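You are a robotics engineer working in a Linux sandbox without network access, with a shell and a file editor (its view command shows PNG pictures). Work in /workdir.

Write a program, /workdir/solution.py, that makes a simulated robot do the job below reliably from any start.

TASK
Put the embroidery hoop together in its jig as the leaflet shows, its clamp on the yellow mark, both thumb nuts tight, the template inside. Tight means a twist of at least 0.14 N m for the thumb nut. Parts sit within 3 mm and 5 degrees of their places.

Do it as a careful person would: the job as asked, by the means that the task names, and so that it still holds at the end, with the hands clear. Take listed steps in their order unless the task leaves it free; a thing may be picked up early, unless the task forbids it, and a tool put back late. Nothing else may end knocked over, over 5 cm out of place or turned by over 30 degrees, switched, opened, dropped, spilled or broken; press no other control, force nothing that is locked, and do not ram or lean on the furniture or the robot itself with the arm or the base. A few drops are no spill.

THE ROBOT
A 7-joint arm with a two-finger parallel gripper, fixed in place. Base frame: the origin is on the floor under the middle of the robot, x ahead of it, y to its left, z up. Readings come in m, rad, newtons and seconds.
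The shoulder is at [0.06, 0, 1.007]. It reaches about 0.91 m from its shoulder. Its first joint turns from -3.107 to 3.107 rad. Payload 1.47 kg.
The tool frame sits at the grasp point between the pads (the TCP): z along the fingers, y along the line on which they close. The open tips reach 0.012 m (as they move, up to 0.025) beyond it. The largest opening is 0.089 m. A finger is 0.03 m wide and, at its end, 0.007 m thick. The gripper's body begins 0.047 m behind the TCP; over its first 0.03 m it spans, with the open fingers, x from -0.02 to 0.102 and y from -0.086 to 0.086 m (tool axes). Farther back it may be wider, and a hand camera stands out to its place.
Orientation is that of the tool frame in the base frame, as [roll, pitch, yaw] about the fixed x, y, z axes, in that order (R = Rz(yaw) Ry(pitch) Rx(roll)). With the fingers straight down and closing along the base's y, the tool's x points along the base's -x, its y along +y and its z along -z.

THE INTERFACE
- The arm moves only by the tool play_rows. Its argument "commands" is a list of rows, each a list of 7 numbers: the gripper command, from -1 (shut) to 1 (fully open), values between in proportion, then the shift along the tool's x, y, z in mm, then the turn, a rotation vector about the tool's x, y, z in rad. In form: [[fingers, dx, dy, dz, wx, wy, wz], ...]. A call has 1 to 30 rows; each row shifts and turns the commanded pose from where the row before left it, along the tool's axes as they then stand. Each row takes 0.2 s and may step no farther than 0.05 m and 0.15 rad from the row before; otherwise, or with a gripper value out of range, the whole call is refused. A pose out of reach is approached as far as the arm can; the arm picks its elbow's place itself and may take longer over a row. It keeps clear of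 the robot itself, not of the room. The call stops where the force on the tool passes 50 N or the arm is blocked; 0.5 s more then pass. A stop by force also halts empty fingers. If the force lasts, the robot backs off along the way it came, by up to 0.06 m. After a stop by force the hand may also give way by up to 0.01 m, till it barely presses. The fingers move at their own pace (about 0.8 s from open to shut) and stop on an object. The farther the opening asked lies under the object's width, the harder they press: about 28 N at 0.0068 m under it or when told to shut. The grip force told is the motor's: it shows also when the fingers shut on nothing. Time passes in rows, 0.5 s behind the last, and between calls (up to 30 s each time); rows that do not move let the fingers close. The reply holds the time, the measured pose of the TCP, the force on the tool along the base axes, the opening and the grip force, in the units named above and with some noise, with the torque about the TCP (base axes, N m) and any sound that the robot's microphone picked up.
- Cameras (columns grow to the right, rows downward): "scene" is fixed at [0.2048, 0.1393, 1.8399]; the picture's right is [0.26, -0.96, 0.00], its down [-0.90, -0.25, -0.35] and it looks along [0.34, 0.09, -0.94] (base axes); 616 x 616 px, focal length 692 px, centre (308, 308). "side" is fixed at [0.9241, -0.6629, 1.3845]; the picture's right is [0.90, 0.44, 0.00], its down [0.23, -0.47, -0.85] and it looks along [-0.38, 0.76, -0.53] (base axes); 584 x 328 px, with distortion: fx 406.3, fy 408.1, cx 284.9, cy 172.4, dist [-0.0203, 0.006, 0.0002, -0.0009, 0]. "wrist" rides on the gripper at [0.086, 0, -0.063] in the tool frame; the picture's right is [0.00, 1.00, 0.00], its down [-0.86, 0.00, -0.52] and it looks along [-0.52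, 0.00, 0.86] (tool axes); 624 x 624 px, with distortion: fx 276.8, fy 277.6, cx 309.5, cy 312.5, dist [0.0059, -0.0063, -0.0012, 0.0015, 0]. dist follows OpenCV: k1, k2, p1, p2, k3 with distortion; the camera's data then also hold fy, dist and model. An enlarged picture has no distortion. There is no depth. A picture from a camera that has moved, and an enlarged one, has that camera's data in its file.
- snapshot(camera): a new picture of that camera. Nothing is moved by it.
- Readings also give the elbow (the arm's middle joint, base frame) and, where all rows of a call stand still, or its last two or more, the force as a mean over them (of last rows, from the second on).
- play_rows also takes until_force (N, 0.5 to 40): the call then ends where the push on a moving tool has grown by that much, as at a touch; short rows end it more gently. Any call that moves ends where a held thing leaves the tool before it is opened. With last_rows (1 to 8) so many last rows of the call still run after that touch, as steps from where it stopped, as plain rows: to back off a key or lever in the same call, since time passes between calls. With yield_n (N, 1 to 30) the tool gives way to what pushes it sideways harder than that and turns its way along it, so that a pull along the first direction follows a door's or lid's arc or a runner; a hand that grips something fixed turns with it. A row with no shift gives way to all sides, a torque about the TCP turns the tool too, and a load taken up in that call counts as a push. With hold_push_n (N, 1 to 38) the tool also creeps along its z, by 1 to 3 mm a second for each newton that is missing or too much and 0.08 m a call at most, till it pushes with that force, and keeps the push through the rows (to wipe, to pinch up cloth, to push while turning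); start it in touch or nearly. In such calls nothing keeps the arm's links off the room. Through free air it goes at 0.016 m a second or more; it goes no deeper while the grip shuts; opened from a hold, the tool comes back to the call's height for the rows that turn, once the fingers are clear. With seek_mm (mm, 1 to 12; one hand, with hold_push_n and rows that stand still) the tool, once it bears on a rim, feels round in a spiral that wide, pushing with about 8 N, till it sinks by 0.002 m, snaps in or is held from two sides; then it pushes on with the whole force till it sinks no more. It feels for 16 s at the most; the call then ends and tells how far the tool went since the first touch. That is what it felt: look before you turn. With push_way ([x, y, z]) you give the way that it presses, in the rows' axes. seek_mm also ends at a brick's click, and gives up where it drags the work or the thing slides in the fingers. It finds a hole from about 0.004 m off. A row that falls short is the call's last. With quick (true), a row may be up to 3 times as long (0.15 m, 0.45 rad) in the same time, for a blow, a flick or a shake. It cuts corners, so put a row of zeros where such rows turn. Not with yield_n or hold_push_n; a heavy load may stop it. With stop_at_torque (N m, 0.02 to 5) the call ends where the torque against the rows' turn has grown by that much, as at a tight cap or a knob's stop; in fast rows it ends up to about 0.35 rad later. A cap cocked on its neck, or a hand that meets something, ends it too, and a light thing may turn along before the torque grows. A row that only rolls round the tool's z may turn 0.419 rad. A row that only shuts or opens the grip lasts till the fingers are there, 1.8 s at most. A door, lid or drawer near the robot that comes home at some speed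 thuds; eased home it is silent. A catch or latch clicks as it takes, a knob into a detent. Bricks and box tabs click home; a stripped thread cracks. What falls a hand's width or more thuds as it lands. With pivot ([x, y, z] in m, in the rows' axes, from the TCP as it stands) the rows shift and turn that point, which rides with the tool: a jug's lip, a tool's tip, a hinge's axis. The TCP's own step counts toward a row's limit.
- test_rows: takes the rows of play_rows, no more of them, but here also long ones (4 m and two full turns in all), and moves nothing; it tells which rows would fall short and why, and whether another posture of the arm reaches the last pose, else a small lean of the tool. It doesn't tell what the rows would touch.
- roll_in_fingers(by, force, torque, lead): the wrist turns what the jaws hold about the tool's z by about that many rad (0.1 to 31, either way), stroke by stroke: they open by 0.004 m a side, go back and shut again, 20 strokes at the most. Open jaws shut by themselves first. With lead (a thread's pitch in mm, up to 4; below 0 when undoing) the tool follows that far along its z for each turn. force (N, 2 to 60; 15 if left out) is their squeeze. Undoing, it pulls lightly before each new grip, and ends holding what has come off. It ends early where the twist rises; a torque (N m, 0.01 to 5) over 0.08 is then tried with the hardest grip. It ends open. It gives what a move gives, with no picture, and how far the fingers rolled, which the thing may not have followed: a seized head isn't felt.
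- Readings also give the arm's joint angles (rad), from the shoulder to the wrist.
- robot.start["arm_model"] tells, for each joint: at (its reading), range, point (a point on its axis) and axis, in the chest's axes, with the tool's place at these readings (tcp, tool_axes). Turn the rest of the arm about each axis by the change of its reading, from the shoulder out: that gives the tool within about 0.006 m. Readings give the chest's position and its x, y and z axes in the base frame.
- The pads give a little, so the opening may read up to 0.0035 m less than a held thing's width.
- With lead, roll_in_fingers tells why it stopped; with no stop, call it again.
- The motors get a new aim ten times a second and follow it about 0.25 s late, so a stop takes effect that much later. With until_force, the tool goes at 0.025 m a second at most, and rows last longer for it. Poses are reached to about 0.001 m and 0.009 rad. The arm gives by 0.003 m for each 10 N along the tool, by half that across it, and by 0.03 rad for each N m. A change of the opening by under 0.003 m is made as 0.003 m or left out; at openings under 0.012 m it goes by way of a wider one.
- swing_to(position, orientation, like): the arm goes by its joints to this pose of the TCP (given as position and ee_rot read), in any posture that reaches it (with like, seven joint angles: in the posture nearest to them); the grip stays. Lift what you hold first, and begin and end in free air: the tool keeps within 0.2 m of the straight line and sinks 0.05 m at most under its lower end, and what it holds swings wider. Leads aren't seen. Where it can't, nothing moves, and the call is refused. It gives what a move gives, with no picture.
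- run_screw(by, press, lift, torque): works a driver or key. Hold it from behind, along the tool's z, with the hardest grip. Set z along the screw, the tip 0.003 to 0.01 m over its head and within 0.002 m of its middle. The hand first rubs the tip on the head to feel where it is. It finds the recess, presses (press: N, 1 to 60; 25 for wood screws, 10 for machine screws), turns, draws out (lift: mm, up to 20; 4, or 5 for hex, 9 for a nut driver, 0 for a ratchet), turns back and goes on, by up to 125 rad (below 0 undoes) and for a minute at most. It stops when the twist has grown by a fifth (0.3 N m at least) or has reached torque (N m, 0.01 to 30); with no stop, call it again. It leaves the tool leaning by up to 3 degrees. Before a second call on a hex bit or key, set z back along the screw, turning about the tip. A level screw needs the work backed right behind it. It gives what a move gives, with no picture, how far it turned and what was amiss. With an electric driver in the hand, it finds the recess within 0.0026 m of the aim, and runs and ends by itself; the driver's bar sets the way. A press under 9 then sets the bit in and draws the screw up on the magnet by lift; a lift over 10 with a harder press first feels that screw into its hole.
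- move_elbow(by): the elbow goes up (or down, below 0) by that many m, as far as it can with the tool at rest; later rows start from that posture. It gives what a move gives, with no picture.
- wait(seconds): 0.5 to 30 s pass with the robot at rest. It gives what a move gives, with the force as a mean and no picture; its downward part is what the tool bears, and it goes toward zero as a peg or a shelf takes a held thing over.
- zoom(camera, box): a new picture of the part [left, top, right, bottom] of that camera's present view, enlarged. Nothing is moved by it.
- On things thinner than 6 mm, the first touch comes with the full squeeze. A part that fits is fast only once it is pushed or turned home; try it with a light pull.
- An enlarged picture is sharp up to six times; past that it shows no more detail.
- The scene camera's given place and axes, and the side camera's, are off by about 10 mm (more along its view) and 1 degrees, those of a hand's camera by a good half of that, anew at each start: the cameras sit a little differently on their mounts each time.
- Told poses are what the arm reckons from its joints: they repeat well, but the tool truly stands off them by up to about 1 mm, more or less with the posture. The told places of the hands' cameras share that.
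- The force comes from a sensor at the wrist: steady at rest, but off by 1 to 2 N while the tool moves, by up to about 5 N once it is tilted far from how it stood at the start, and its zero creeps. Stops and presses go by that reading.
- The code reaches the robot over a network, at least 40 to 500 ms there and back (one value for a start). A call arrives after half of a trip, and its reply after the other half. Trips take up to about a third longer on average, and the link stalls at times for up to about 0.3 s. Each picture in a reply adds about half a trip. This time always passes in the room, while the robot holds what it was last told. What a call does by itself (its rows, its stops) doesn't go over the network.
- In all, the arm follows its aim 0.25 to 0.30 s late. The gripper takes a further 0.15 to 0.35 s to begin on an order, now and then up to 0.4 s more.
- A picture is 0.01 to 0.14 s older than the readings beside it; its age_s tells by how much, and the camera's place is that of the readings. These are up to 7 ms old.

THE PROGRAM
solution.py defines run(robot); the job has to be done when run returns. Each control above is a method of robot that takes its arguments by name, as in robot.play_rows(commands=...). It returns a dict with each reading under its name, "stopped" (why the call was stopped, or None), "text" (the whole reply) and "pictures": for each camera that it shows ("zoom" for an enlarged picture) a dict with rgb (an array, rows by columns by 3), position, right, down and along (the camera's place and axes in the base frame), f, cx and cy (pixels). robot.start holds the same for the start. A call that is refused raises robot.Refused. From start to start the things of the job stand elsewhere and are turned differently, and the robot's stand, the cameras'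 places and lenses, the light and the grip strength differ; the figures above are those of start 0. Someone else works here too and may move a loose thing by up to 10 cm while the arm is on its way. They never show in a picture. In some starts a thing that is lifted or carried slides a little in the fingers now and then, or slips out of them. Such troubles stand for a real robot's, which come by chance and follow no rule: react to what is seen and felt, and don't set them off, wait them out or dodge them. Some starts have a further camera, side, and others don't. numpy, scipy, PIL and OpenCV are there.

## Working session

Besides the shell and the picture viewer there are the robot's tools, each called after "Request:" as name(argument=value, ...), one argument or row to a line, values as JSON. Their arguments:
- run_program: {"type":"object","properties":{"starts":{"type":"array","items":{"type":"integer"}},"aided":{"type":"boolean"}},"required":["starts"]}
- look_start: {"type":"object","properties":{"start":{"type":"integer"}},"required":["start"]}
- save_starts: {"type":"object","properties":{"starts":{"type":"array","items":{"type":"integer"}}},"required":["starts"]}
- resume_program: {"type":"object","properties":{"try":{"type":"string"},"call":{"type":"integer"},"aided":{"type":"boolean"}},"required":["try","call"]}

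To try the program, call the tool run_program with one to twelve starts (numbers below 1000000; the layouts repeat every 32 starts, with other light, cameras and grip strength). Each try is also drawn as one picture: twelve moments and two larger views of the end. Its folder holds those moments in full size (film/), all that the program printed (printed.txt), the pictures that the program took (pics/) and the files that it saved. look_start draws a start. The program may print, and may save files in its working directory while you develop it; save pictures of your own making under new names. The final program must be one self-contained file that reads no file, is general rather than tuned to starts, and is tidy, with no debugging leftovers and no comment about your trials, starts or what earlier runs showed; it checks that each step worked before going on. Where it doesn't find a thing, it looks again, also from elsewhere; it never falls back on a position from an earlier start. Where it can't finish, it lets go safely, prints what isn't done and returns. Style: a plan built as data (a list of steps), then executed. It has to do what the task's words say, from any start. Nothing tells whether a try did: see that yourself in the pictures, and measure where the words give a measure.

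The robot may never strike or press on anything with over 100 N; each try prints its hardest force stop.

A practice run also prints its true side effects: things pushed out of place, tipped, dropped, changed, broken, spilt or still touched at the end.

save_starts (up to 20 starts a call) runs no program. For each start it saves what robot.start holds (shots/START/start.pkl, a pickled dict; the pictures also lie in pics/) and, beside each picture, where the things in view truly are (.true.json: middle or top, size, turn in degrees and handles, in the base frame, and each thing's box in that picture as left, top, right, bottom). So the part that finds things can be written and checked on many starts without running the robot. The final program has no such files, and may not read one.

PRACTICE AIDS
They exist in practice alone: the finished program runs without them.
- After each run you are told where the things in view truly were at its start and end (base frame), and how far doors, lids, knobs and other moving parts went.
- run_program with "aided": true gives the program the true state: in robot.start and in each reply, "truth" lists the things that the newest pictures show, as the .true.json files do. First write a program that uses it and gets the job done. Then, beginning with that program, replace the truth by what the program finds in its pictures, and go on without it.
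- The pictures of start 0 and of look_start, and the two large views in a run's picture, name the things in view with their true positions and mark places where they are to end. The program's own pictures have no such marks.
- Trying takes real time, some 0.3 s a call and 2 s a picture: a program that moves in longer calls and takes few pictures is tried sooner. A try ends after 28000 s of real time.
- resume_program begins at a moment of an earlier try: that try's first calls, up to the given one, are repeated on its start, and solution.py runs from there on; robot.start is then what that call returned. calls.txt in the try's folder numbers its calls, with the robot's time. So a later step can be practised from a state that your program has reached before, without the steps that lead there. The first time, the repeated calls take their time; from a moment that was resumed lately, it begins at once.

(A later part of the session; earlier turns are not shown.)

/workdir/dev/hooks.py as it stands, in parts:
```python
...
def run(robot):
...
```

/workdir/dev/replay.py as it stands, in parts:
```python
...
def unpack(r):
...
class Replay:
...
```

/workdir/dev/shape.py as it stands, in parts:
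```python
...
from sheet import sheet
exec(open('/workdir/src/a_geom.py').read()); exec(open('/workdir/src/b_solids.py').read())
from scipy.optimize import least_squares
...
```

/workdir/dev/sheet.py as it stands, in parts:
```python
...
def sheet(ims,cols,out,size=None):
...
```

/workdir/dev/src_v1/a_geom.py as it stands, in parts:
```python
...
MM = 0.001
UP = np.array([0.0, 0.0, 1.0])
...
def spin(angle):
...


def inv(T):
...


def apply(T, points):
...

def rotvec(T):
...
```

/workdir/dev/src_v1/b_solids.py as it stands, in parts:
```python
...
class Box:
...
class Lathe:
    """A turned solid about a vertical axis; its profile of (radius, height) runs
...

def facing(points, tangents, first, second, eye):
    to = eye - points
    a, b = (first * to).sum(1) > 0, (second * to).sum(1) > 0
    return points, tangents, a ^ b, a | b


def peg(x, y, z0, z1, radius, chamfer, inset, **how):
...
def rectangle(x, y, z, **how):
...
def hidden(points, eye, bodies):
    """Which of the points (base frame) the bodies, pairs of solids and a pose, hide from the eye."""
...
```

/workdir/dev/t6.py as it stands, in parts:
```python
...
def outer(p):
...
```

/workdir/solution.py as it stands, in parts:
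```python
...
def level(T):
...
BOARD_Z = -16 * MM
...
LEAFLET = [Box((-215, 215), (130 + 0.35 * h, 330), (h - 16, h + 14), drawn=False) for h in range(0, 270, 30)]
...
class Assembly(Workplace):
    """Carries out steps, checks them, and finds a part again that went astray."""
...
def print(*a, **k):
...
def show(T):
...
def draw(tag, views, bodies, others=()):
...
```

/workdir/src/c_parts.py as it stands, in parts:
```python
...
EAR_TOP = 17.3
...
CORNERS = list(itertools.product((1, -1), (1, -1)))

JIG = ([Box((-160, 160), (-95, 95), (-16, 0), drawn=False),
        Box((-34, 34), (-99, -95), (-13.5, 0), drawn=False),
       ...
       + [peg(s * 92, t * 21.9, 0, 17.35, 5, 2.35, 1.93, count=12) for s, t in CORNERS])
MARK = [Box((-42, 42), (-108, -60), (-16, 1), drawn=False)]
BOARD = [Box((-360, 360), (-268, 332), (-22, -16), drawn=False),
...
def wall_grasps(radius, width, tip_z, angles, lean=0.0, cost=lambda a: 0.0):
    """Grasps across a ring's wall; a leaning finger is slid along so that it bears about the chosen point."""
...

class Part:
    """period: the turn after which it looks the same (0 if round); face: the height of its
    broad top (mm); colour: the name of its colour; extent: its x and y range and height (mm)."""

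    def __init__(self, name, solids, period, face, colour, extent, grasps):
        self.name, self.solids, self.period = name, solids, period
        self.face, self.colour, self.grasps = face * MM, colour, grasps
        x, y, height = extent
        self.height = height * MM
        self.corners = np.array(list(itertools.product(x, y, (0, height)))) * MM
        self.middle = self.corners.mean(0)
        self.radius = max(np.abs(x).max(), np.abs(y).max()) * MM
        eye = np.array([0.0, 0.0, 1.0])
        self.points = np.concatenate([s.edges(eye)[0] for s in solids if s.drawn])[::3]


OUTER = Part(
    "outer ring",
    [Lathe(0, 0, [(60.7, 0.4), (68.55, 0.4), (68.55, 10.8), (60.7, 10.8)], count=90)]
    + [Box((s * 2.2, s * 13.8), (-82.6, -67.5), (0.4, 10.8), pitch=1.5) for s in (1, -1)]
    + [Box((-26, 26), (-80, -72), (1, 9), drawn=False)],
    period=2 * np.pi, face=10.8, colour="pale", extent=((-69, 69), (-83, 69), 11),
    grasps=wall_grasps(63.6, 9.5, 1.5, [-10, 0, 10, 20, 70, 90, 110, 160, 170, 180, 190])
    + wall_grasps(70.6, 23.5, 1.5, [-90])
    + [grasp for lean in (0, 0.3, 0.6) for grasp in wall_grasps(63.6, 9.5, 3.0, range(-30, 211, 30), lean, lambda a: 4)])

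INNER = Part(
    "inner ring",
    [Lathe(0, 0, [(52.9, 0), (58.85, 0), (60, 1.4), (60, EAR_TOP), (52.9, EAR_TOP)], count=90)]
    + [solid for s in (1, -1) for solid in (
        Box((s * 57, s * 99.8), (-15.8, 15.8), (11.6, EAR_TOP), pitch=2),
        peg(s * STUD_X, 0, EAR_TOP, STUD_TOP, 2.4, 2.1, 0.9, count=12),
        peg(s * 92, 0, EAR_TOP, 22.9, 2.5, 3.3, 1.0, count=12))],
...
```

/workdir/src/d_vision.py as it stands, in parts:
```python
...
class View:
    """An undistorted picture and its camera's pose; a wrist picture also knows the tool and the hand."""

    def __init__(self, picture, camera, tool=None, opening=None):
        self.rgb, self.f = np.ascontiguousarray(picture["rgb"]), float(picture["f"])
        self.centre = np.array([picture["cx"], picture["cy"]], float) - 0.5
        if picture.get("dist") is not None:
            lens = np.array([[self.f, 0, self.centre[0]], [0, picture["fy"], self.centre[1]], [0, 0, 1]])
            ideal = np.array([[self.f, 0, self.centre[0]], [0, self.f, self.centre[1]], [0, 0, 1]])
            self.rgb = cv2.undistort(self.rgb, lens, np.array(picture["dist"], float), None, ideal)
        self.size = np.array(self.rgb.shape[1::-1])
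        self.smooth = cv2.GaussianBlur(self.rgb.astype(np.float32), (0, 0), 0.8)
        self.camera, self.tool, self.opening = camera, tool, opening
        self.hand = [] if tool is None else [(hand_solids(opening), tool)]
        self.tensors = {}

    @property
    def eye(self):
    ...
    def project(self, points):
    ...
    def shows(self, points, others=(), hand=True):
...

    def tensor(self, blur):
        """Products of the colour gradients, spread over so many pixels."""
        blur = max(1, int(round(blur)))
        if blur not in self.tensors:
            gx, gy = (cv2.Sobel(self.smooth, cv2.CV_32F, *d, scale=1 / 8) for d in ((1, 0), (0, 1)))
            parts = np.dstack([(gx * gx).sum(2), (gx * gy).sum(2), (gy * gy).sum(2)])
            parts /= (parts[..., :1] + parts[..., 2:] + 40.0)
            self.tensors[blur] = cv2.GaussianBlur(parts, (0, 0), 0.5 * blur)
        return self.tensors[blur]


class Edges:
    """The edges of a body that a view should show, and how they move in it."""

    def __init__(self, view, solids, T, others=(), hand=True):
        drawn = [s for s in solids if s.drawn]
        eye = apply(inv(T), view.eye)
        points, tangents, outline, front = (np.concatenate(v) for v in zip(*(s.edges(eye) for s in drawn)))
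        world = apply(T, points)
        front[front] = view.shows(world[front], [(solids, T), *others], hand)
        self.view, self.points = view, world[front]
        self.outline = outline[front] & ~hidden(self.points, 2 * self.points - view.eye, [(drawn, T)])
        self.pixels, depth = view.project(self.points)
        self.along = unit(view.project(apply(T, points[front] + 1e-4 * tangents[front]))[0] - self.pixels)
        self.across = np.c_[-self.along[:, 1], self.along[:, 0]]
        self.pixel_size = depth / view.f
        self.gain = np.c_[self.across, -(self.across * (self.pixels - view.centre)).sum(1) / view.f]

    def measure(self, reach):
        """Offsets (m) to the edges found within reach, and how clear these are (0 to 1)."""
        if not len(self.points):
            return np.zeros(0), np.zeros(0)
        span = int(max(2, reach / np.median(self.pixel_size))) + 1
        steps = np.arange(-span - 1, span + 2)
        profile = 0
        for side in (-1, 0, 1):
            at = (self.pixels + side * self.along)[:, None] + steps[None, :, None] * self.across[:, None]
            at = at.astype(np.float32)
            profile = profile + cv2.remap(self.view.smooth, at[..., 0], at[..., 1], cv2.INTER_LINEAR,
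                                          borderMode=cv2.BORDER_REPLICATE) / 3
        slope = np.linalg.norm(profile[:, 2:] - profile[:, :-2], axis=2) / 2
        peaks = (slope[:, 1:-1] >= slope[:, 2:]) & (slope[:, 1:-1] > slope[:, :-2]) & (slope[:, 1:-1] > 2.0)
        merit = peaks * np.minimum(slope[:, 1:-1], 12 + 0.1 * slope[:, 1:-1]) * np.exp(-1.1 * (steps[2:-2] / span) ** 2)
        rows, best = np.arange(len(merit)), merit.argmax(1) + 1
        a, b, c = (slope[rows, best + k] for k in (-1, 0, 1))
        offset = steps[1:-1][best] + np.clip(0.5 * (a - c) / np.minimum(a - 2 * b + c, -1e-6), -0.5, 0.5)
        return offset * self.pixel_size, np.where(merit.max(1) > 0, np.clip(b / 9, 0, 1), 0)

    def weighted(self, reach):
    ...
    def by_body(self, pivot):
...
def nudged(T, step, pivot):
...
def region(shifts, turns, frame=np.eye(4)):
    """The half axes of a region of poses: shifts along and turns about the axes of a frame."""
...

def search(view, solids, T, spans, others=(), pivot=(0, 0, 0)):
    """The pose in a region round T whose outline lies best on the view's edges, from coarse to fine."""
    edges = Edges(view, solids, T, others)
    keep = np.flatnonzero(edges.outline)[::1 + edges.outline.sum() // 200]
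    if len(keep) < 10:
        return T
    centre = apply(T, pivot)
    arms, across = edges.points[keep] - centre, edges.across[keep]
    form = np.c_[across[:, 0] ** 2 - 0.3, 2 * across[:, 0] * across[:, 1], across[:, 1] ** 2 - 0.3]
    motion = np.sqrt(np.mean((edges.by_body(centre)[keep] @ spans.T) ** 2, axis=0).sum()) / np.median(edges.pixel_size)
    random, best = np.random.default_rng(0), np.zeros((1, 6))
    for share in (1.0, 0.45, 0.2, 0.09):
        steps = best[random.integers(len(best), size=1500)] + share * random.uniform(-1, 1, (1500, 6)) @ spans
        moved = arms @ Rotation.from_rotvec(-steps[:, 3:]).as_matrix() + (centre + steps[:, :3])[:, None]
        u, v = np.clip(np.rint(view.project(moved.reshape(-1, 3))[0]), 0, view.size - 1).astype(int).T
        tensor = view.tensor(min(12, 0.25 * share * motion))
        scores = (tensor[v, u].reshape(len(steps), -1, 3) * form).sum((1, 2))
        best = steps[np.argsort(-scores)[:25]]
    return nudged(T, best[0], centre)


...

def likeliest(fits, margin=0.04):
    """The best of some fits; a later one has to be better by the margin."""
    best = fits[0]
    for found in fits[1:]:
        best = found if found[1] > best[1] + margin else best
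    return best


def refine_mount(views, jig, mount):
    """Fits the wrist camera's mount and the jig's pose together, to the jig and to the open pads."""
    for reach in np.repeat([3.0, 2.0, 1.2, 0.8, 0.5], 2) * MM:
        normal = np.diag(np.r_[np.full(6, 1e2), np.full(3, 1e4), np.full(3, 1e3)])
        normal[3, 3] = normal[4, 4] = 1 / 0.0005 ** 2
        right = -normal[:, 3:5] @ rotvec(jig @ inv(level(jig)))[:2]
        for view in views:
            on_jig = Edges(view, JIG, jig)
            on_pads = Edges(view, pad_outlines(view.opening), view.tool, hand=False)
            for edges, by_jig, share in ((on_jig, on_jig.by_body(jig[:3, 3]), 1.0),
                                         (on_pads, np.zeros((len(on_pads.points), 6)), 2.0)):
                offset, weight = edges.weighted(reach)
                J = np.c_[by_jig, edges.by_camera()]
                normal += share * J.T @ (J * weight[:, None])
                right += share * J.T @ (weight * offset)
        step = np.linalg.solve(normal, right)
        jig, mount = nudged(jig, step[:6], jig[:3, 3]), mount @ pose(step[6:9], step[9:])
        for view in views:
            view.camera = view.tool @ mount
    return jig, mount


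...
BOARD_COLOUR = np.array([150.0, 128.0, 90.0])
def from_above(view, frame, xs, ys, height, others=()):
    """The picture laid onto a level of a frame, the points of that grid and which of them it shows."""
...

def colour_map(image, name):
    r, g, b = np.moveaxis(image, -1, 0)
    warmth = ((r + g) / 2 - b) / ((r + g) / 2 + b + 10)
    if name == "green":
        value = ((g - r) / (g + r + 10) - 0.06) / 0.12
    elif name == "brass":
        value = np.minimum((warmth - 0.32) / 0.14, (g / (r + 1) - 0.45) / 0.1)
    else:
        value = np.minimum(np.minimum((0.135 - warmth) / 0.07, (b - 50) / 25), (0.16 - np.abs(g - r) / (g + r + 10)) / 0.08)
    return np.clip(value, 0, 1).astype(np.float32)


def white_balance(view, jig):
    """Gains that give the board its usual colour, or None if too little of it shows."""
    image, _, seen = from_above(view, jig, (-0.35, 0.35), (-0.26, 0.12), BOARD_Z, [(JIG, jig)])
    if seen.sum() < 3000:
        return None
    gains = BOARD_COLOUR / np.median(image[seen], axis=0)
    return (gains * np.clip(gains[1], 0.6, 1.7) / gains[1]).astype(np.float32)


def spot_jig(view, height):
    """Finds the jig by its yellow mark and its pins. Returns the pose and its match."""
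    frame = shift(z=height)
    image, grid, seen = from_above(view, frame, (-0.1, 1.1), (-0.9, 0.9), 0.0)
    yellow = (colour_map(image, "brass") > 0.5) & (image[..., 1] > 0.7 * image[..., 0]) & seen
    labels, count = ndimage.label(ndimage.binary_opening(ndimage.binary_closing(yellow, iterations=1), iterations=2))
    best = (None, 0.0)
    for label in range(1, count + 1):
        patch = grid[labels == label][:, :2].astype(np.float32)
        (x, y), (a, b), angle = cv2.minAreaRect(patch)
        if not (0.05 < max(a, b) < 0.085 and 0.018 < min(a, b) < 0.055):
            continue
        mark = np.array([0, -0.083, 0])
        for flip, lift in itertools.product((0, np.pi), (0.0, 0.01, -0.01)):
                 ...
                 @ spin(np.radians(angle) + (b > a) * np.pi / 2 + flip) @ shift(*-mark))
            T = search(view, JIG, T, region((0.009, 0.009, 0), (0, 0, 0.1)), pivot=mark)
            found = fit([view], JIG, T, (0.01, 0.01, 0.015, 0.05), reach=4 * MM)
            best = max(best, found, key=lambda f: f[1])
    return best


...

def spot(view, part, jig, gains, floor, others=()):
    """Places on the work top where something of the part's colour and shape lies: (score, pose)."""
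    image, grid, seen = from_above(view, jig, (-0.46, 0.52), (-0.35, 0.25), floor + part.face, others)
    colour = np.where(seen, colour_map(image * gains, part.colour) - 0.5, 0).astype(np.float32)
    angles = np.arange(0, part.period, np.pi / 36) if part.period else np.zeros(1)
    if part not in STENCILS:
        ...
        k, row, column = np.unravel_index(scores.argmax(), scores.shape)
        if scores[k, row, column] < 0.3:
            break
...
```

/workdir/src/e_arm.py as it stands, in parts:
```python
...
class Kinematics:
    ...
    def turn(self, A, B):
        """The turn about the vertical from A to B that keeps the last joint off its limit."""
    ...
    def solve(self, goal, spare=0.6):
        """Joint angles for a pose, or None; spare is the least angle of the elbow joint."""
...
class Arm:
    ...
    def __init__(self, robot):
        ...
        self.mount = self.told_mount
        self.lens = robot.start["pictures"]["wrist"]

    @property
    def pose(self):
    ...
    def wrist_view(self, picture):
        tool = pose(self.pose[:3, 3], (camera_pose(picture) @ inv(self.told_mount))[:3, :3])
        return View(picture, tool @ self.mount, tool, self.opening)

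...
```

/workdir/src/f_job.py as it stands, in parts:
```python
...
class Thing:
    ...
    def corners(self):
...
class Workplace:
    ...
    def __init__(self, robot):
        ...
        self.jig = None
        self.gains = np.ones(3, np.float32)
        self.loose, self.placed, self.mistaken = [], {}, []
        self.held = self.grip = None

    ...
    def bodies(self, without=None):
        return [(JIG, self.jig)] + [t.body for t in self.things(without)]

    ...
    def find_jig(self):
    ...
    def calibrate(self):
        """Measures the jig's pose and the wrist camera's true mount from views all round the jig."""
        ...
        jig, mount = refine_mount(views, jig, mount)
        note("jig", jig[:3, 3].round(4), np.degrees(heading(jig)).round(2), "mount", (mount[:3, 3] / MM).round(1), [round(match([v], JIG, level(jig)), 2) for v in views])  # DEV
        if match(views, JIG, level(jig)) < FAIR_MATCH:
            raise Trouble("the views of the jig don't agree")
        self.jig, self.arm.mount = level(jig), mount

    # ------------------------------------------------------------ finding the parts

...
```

View /workdir/dev/s1.png

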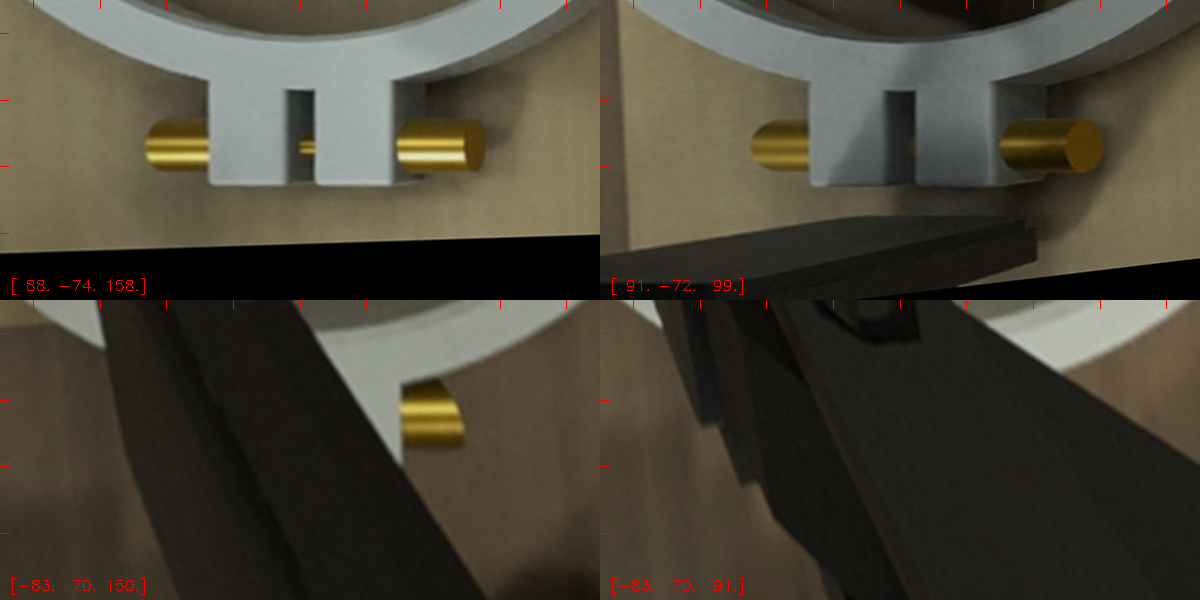

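```bash
cd /workdir && cp -r src dev/src_v2 && python - <<'E'
p='src/b_solids.py'; s=open(p).read()
s=s.replace('''def facing(points''','''class Placed:
    """A solid in another pose."""

    def __init__(self, solid, T):
        self.solid, self.pose, self.back, self.drawn = solid, T, inv(T), solid.drawn

    def edges(self, eye):
        points, tangents, outline, front = self.solid.edges(apply(self.back, eye))
        return apply(self.pose, points), tangents @ self.pose[:3, :3].T, outline, front

    def cuts(self, points, eye):
        return self.solid.cuts(apply(self.back, points), apply(self.back, eye))

    def gap(self, points):
        return self.solid.gap(apply(self.back, points))


def facing(points''')
open(p,'w').write(s)

p='src/c_parts.py'; s=open(p).read()
a=s.index("JIG = ([Box"); b=s.index("MARK = ")
s=s[:a]+'''JIG_BASE = [Box((-160, 160), (-95, 95), (-16, 0), drawn=False),
            Box((-34, 34), (-99, -95), (-13.5, 0), drawn=False),
            rectangle((-34, 34), (-93.1, -66), 0.1, pitch=3)]
JIG_PINS = ([Box((s * 122.2, s * 137.8), (-11.8, 11.8), (0, EAR_TOP)) for s in (1, -1)]
            + [peg(s * 52.6, t * 52.6, 0, 9.35, 5, 2.35, 1.93, count=12) for s, t in CORNERS]
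            + [peg(s * 92, t * 21.9, 0, 17.35, 5, 2.35, 1.93, count=12) for s, t in CORNERS])
'''+s[b:]
s=s.replace("MARK = [Box((-42, 42), (-108, -60), (-16, 1), drawn=False)]","MARK = [Box((-37, 37), (-101, -63), (-16, 0.1), drawn=False)]")
a=s.index("class Part:"); b=s.index("INNER = Part(")
s=s[:a]+'''class Part:
    """period: the turn after which it looks the same (0 if round); face: the height of its
    broad top (mm); colour: the name of its colour; extent: its x and y range and height (mm)."""

    def __init__(self, name, solids, period, face, colour, extent, grasps=()):
        self.name, self.solids, self.period = name, solids, period
        self.face, self.colour, self.grasps = face * MM, colour, grasps
        x, y, height = extent
        self.corners = np.array(list(itertools.product(x, y, (0, height)))) * MM
        self.middle = self.corners.mean(0)
        self.radius = max(np.abs(x).max(), np.abs(y).max()) * MM
        self.points = np.concatenate([s.edges(UP)[0] for s in solids if s.drawn])[::3]


JIG = Part("jig", JIG_BASE + JIG_PINS, period=2 * np.pi, face=0, colour=None, extent=((-160, 160), (-95, 95), 17))

OUTER = Part(
    "outer ring",
    [Lathe(0, 0, [(60.7, 0.4), (68.55, 0.4), (68.55, 10.8), (60.7, 10.8)], count=90)]
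    + [solid for s in (1, -1) for solid in (
        Box((s * 2.2, s * 13.8), (-82.6, -67.5), (0.4, 10.8), pitch=1.5),
        Placed(Lathe(0, 0, [(0, 13.8), (4, 13.8), (4, 24), (0, 24)], count=12),
               pose((0, -76.8 * MM, 5.5 * MM), (0, s * np.pi / 2, 0))))],
    period=2 * np.pi, face=10.8, colour="pale", extent=((-69, 69), (-83, 69), 11),
    grasps=wall_grasps(70.6, 23.5, 1.5, [-90])
    + wall_grasps(63.6, 9.5, 1.5, [-10, 0, 10, 20, 70, 90, 110, 160, 170, 180, 190], cost=lambda a: 1.0)
    + [grasp for lean in (0, 0.3, 0.6) for tip_z in (1.5, 4.5)
       for grasp in wall_grasps(63.6, 9.5, tip_z, range(-40, 221, 20), lean, lambda a: 2 + tip_z / 2)])
CLAMP_COLOURS = [("pale", 1.0, (4, 8, 12), (-72, -76, -80), 10.8), ("pale", -1.0, (16, 18), (-72, -76, -80), 9.0),
                 ("pale", -0.3, (0,), (-72, -76, -80), 10.8), ("brass", 0.7, (16, 19, 22), (-75, -77, -79), 9.0)]

'''+s[b:]
open(p,'w').write(s)

p='src/d_vision.py'; s=open(p).read()
s=s.replace('''    def __init__(self, picture, camera, tool=None, opening=None):''','''    def __init__(self, picture, camera, tool=None, opening=None, gains=1.0):''')
s=s.replace('''        self.camera, self.tool, self.opening = camera, tool, opening
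''','''        self.camera, self.tool, self.opening, self.gains = camera, tool, opening, gains
''').replace("        self.tensors = {}\n","        self.maps = {}\n")
a=s.index("    def tensor(self"); b=s.index("class Edges:")
s=s[:a]+'''    def read(self, name, pixels, blur=0.5):
        """Values at some pixels of a colour's map or of the map of edges, spread over so many pixels."""
        blur = 2 ** (np.round(2 * np.log2(np.clip(blur, 0.5, 16))) / 2)
        if name not in self.maps:
            self.maps[name] = edge_map(self.smooth) if name == "edges" else colour_map(self.smooth * self.gains, name)
        if (name, blur) not in self.maps:
            self.maps[name, blur] = cv2.GaussianBlur(self.maps[name], (0, 0), blur)
        at = np.clip(pixels + 0.5, 0, self.size - 1).astype(np.int32)
        return self.maps[name, blur][at[..., 1], at[..., 0]]


def edge_map(image):
    """Products of the colour gradients, which tell where edges are and how they run."""
    gx, gy = (cv2.Sobel(image, cv2.CV_32F, *d, scale=1 / 8) for d in ((1, 0), (0, 1)))
    products = np.dstack([(gx * gx).sum(2), (gx * gy).sum(2), (gy * gy).sum(2)])
    return products / (products[..., :1] + products[..., 2:] + 40.0)


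def colour_map(image, name):
    """How well each pixel has the named colour, from 0 to 1."""
    r, g, b = np.moveaxis(image, -1, 0)
    warmth = ((r + g) / 2 - b) / ((r + g) / 2 + b + 10)
    if name == "green":
        value = ((g - r) / (g + r + 10) - 0.06) / 0.12
    elif name == "brass":
        value = np.minimum((warmth - 0.32) / 0.14, (g / (r + 1) - 0.45) / 0.1)
    else:
        grey = np.minimum((0.135 - warmth) / 0.07, (0.16 - np.abs(g - r) / (g + r + 10)) / 0.08)
        value = np.minimum(grey, (b - 50) / 25)
    return np.clip(value, 0, 1).astype(np.float32)


'''+s[b:]
a=s.index("def colour_map(image, name):\n    r, g, b"); b=s.index("def white_balance")
s=s[:a]+s[b:]
s=s.replace('''        world = apply(T, points)
        front[front]''','''        world = apply(T, points)
        self.body, self.whole = (solids, T), int((front & outline).sum())
        front[front]''')
s=s.replace('''    def measure(self, reach):
        """Offsets''','''    def inward(self):
        """For each point, the way across its edge that leads from the background onto the body (or zero)."""
        aside = MM * self.across @ self.view.camera[:3, :2].T
        ends = [2 * (self.points + side * aside) - self.view.eye for side in (1, -1)]
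        here, there = (hidden(end, self.view.eye, [self.body]).astype(float) for end in ends)
        return self.across * (here - there)[:, None]

    def measure(self, reach):
        """Offsets''')
a=s.index("def search(view"); b=s.index("def likeliest")
s=s[:a]+'''class Probe:
    """Points on a body's outline in a view, for rating many poses near a first one."""

    def __init__(self, view, part, T, others, centre):
        edges = Edges(view, part.solids, T, others)
        keep = np.flatnonzero(edges.outline)[::1 + edges.outline.sum() // 150]
        self.view, self.colour, self.centre = view, part.colour, centre
        self.arms, self.inward, self.gain = edges.points[keep] - centre, edges.inward()[keep], edges.by_body(centre)[keep]
        x, y = edges.across[keep].T
        self.form = np.c_[x * x - 0.3, 2 * x * y, y * y - 0.3].astype(np.float32)
        self.pixel_size = view.project(centre[None])[1][0] / view.f

    def rate(self, steps, spans):
        """How well the outline, moved by each step, lies on edges and round the body's colour."""
        blur = 0.13 * np.sqrt(np.mean((self.gain @ spans.T) ** 2, axis=0).sum()) / self.pixel_size
        moved = self.arms @ Rotation.from_rotvec(-steps[:, 3:]).as_matrix() + (self.centre + steps[:, :3])[:, None]
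        pixels = self.view.project(moved.reshape(-1, 3))[0].reshape(len(steps), -1, 2)
        score = (self.view.read("edges", pixels, min(blur, 6)) * self.form).sum(2)
        if self.colour:
            offset = max(1.2 * MM / self.pixel_size, 1.5)
            score += self.view.read(self.colour, pixels + offset * self.inward, blur)
            score -= self.view.read(self.colour, pixels - (offset + blur) * self.inward, blur)
        return score.sum(1) / max(len(self.arms), 40)


def search(views, part, T, spans, others=(), pivot=None, tries=1200):
    """The pose in a region round T that suits the views best, sought from coarse to fine, and its rating."""
    random, pivot = np.random.default_rng(0), part.middle if pivot is None else pivot
    rating = 0.0
    for shares in ((1.0, 0.55, 0.3), (0.2, 0.08)):
        centre, best = apply(T, pivot), np.zeros((1, 6))
        probes = [p for p in (Probe(view, part, T, others, centre) for view in views) if len(p.arms) >= 8]
        for share in shares if probes else ():
            steps = best[random.integers(len(best), size=tries)] + share * random.uniform(-1, 1, (tries, 6)) @ spans
            scores = sum(probe.rate(steps, share * spans) for probe in probes) / len(views)
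            best, rating = steps[np.argsort(-scores)[:tries // 50]], scores.max()
        T = nudged(T, best[0], centre)
    return T, float(rating)


def fit(views, part, T, sigma, reach=2 * MM, others=(), pivot=None):
    """Moves a part until its edges lie on those of the views. sigma says how far it may be from
    the given pose: level shift, height, tilt, turn. Returns the pose and its match (0 to 1)."""
    prior, pivot = T, part.middle if pivot is None else pivot
    stiffness = np.diag(1 / np.array(sigma, float)[[0, 0, 1, 2, 2, 3]] ** 2)
    if not part.period:
        stiffness[3:, 3:] = np.eye(3) / sigma[2] ** 2 + 1e8 * np.outer(T[:3, 2], T[:3, 2])
    while True:
        for _ in range(2):
            centre = apply(T, pivot)
            normal = stiffness.copy()
            right = stiffness @ np.r_[apply(prior, pivot) - centre, rotvec(prior @ inv(T))]
            for view in views:
                edges = Edges(view, part.solids, T, others)
                offset, weight = edges.weighted(reach)
                J = edges.by_body(centre)
                normal += J.T @ (J * weight[:, None])
                right += J.T @ (weight * offset)
            T = nudged(T, np.linalg.solve(normal, right), centre)
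        if reach < 0.5 * MM:
            return T, match(views, part, T, others)
        reach *= 0.6


def match(views, part, T, others=()):
    """The share of a part's outline that the views show where it should be;
    less if little of it would show, or if it hasn't the part's colour."""
    hits, tints, whole = [], [], 0
    for view in views:
        edges = Edges(view, part.solids, T, others)
        offset, clear = edges.measure(0.6 * MM)
        near = np.abs(offset) < np.maximum(0.3 * MM, 0.8 * edges.pixel_size)
        hits.append((near * np.minimum(clear * 2.5, 1))[edges.outline])
        whole += edges.whole
        if part.colour:
            inward = edges.inward() * np.maximum(1.5 * MM / edges.pixel_size, 2)[:, None]
            tints.append(view.read(part.colour, (edges.pixels + inward)[inward.any(1)]))
    hits = np.concatenate(hits)
    tint = np.concatenate(tints + [[0.0]]).mean() if part.colour else 1.0
    LAST[:] = len(hits) / max(whole, 1), tint  # DEV
    return float(hits.sum() / max(len(hits), 0.2 * whole, 20) * min(1.0, tint / 0.3))


def turned_to_clamp(views, T, others=(), span=np.pi):
    """The outer ring's pose, turned to where the views show its clamp, and how clearly they do (0 to 2)."""
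    angles = np.arange(-span, span, 0.01)
    clearness = np.zeros((len(views), len(angles)))
    for k, view in enumerate(views):
        for colour, weight, xs, ys, z in CLAMP_COLOURS:
            spots = np.array([(s * x, y, z) for s in (1, -1) for x in xs for y in ys]) * MM
            points = apply(T, (spots @ Rotation.from_rotvec(-np.outer(angles, UP)).as_matrix()).reshape(-1, 3))
            seen = view.shows(points, others)
            values = np.where(seen, view.read(colour, view.project(points)[0]), float(weight < 0))
            clearness[k] += weight * values.reshape(len(angles), -1).mean(1)
    clearness = ndimage.gaussian_filter1d(np.maximum(clearness, 0).sum(0), 1.5) / len(views)
    return T @ spin(angles[clearness.argmax()]), float(clearness.max())


'''+s[b:]
s=s.replace("on_jig = Edges(view, JIG, jig)","on_jig = Edges(view, JIG.solids, jig)")
s=s.replace("BOARD_Z, [(JIG, jig)])","BOARD_Z, [(JIG.solids, jig)])")
s=s.replace('''            T = search(view, JIG, T, region((0.009, 0.009, 0), (0, 0, 0.1)), pivot=mark)
            found = fit([view], JIG, T, (0.01, 0.01, 0.015, 0.05), reach=4 * MM)''','''            T, _ = search([view], JIG, T, region((0.009, 0.009, 0), (0, 0, 0.1)), pivot=mark, tries=600)
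            found = fit([view], JIG, T, (0.01, 0.01, 0.015, 0.05), reach=4 * MM)''')
open(p,'w').write(s)
E
echo 'LAST=[0,0]' >> dev/hooks.py; python dev/build.py dev; cat dev/t1.py | head -30; cat dev/t2.py | head -40
```

```text
dev 1695 lines
exec(open('/workdir/dev/lib.py').read())
for s in range(16):
    d=pickle.load(open(f'/workdir/shots/{s}/start.pkl','rb')); J,_=truth(s); o=[]
    for cam,p in d['pictures'].items():
        t=time.time()
        v=View(p,camera_pose(p),*((reading_pose(d),d['width']) if cam=='wrist' else ()))
        T,q=spot_jig(v,.762)
        o.append(f"{cam} q{q:.2f} "+(str(((inv(J)@T)[:3,3]/MM).round(0))+' %.1f'%np.degrees(heading(inv(J)@T)) if T is not None else '-')+' %.1fs'%(time.time()-t))
    print(s,' | '.join(o))
raise SystemExit
L=load('004_start7'); d=pickle.load(open('/workdir/shots/7/start.pkl','rb'))
class R: start=d
a=Arm(R); vs=[];ss=[]
for i in (1,2,4,6,7):
    a.reply=L[i]['last']; v=a.wrist_view(L[i]['pic']); T,q=spot_jig(v,.762); print(i,q,None if T is None else T[:3,3])
    if q>.5: vs.append(v); ss.append(T)
J,m=first_mount(vs,ss,a.mount); print(J[:3,3],np.degrees(heading(J)),m[:3,3]/MM,np.degrees(rotvec(inv(a.mount)@m)))
for v in vs: v.camera=v.tool@m
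J,m=refine_mount(vs,J,m); print(J[:3,3],np.degrees(heading(J)),m[:3,3]/MM,np.degrees(rotvec(inv(a.mount)@m)),[round(match([v],JIG,J),2) for v in vs])
k=a.kinematics; t=time.time(); print(k.solve(reading_pose(L[4]['last'])),L[4]['last']['joint angles'],time.time()-t)
print(k.forward(np.array(L[38]['last']['joint angles']))[0][:3,3],L[38]['last']['position'])
a.mount=m; ims=[]
for l in [load('005_start7')[i] for i in (0,4,6)]:
    a.reply=l['last']; v=a.wrist_view(l['pic'])
    uu,vv=np.meshgrid(np.arange(624),np.arange(624)); P=apply(v.camera,np.c_[(uu.ravel()-v.centre[0])/v.f,(vv.ravel()-v.centre[1])/v.f,np.ones(uu.size)]*.3)
    h=hidden(P,v.eye,v.hand).reshape(624,624); im=v.rgb[...,::-1].copy(); im[h]=im[h]*.7+[0,0,70]; ims.append(im)
sheet(ims,3,'/workdir/dev/s1.png',size=(450,450))
exec(open('/workdir/dev/lib.py').read())
NAMES={OUTER:'outer ring',INNER:'inner ring',ARM:'hoop arm',NUT:'thumb nut',TEMPLATE:'centring template'}
for s in range(16):
    d=pickle.load(open(f'/workdir/shots/{s}/start.pkl','rb')); J0,TH=truth(s)
    for cam,p in d['pictures'].items():
        v=View(p,camera_pose(p),*((reading_pose(d),d['width']) if cam=='wrist' else ()))
        J,q=spot_jig(v,.762)
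        if q<.5: continue
        g=white_balance(v,J)
        if g is None: print(s,cam,'no wb'); continue
        o=[];t=time.time()
        for part,n in NAMES.items():
            tr=[apply(inv(J0),x['centre']) for x in TH if x['name']==n]
            f=spot(v,part,J,g,-MM if part is ARM else BOARD_Z,[(LEAFLET,J)])
            o.append(n[:5]+' '+' '.join('%.2f/%d'%(sc,min([norm((apply(inv(J)@T,part.middle)-c)[:2]) for c in tr] or [.999])/MM) for sc,T in f))
        print(s,cam[:3],g.round(2),' | '.join(o),'%.1fs'%(time.time()-t))
```

```bash
cd /workdir && python - <<'E'
p='src/d_vision.py'; s=open(p).read()
s=s.replace('''def refine_mount(''','''def locate(views, part, starts, spans, sigma, others=(), pivot=None, keep=1, tries=1200):
    """Searches round each of the starts and fits the most promising finds. Returns the best pose and its match."""
    finds = sorted((search(views, part, T, spans, others, pivot, tries) for T in starts), key=lambda f: -f[1])
    return likeliest([fit(views, part, T, sigma, 2 * MM, others, pivot) for T, _ in finds[:keep]], 0)


def refine_mount(''')
open(p,'w').write(s)

p='src/e_arm.py'; s=open(p).read()
s=s.replace('''        self.lens = robot.start["pictures"]["wrist"]
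''','''        self.lens = robot.start["pictures"]["wrist"]
        self.gains = np.ones(3, np.float32)
''').replace("return View(picture, tool @ self.mount, tool, self.opening)","return View(picture, tool @ self.mount, tool, self.opening, self.gains)")
open(p,'w').write(s)

p='src/f_job.py'; s=open(p).read()
s=s.replace("match([v], JIG","match([v], JIG").replace("[(JIG, self.jig)]","[(JIG.solids, self.jig)]")
s=s.replace("        self.gains = np.ones(3, np.float32)\n","")
s=s.replace('''        self.jig, self.arm.mount = level(jig), mount
''','''        self.jig, self.arm.mount = level(jig), mount
        self.arm.gains = white_balance(views, self.jig)
''')
open(p,'w').write(s)

p='src/d_vision.py'; s=open(p).read()
a=s.index("def white_balance"); b=s.index("def spot_jig")
s=s[:a]+'''def white_balance(views, jig):
    """Gains that give the board its usual colour."""
    patches = [from_above(view, jig, (-0.35, 0.35), (-0.26, 0.12), BOARD_Z, [(JIG.solids, jig)]) for view in views]
    gains = BOARD_COLOUR / np.median(np.concatenate([image[seen] for image, _, seen in patches]), axis=0)
    return (gains * np.clip(gains[1], 0.6, 1.7) / gains[1]).astype(np.float32)


'''+s[b:]
s=s.replace('''def spot(view, part, jig, gains, floor, others=()):
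    """Places on the work top where something of the part's colour and shape lies: (score, pose)."""
    image, grid, seen = from_above(view, jig, (-0.46, 0.52), (-0.35, 0.25), floor + part.face, others)
    colour = np.where(seen, colour_map(image * gains, part.colour) - 0.5, 0).astype(np.float32)
''','''def spot(view, part, jig, floor, known=()):
    """Places on a level where something of the part's colour and shape lies, other than the known bodies:
    pairs of a score and a pose."""
    image, grid, seen = from_above(view, jig, (-0.46, 0.52), (-0.35, 0.25), floor + part.face)
    seen[seen] = ~hidden(2 * apply(jig, grid[seen]) - view.eye, view.eye, known)
    colour = np.where(seen, colour_map(image * view.gains, part.colour) - 0.5, 0).astype(np.float32)
''').replace("if scores[k, row, column] < 0.3:","if scores[k, row, column] < 0.2:")
open(p,'w').write(s)
E
python dev/build.py dev
cat > dev/tl.py <<'E'
exec(open('/workdir/solution.py').read())
import sys; sys.path.insert(0,'/workdir/dev'); os.makedirs('/tmp/ov',exist_ok=True); os.chdir('/tmp/ov')
from replay import *; from sheet import sheet
def load(run):
    R=Replay(run); job=Assembly(R); f=f'/workdir/runs/{run}/cal2.pkl'
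    if not os.path.exists(f):
        with contextlib.redirect_stdout(io.StringIO()):
            job.find_jig(); job.calibrate()
        pickle.dump((job.jig,job.arm.mount,job.arm.gains),open(f,'wb'))
    job.jig,job.arm.mount,job.arm.gains=pickle.load(open(f,'rb'))
    def view(i):
        for j in range(i,-1,-1):
            if 'position' in R.log[j][2]: job.arm.reply=R.log[j][2]; break
        return job.arm.wrist_view(list(unpack(R.log[i][2])['pictures'].values())[0])
    pics=[(i,n[0]) for i,(n,k,r) in enumerate(R.log) if n in('snapshot','zoom')]
    return job,view,pics,R.log
def ovs(names,cols=1,size=None): sheet([cv2.imread('/tmp/ov/ov_%03d.jpg'%int(n[2:])) for n in names],cols,'/workdir/dev/s1.png',size)
E
cat > dev/u1.py <<'E'
exec(open('/workdir/dev/tl.py').read())
job,view,pics,L=load('010_start0'); print(job.arm.gains,[p for p in pics if p[0]>40][:10])
i=[p[0] for p in pics if p[0]>48 and p[1]=='s'][0]; v=view(i)
known=[(JIG_PINS+LEAFLET,job.jig)]; o=[]
for fl in (BOARD_Z,0,.017):
    for sc,T in spot(v,OUTER,job.jig,fl,known)[:2]:
        t=time.time()
        F,q=locate([v],OUTER,[T],region((.025,.025,.018),(.22,.22,0)),(.01,.005,.2,.01),job.bodies(),pivot=(0,0,.005),tries=2500)
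        F,c=turned_to_clamp([v],F,job.bodies()); F,q2=fit([v],OUTER,F,(.01,.005,.2,.05),1.5*MM,job.bodies())
        print(fl,round(sc,2),show(inv(job.jig)@T),'->',show(inv(job.jig)@F),round(q,2),round(c,2),round(q2,2),np.round(LAST,2),'%.1fs'%(time.time()-t))
        o.append((q2,F))
a=draw('',[v,view(i+1)],[(OUTER.solids,max(o,key=lambda f:f[0])[1])],job.bodies())
job,view,pics,L=load('010_start13'); print(job.arm.gains,[p for p in pics if 70<p[0]<100])
E
python dev/u1.py
```

```text
dev 1702 lines
[1.1055 1.0214 0.9492] [(46, 's'), (47, 'z'), (55, 's'), (56, 'z'), (57, 'z'), (58, 'z'), (59, 'z'), (60, 'z')]
-0.016 0.43 [-75.0 -37.5 -16.0 | 0.0 0.0 15.0] -> [-72.1 -39.9 -4.8 | 0.7 13.3 17.5] 0.46 1.18 0.47 [0.45 0.49] 0.3s
-0.016 0.23 [-110.0 -50.0 -16.0 | -0.0 -0.0 -175.0] -> [-88.4 -37.0 1.0 | 0.2 -0.0 34.1] 0.31 0.82 0.37 [0.63 0.49] 0.3s
0 0.59 [-75.0 -32.5 0.0 | -0.0 -0.0 -95.0] -> [-74.7 -35.4 -1.6 | -0.1 4.5 22.1] 0.42 0.97 0.45 [0.48 0.64] 0.3s
0.017 0.41 [-72.5 -25.0 17.0 | 0.0 0.0 -60.0] -> [-74.2 -30.3 9.3 | 4.5 6.6 22.6] 0.86 1.19 0.83 [0.68 0.69] 0.3s
[1.0136 0.982  0.9722] [(77, 's'), (78, 'z'), (83, 's'), (84, 'z'), (94, 's'), (95, 'z')]
```

```bash
cd /workdir && ls && wc -l src/*.py
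```

```text
dev
pics
runs
shots
solution.py
src
start0
   70 src/a_geom.py
  188 src/b_solids.py
  182 src/c_parts.py
  368 src/d_vision.py
  218 src/e_arm.py
  381 src/f_job.py
  236 src/g_plan.py
 1643 total
```

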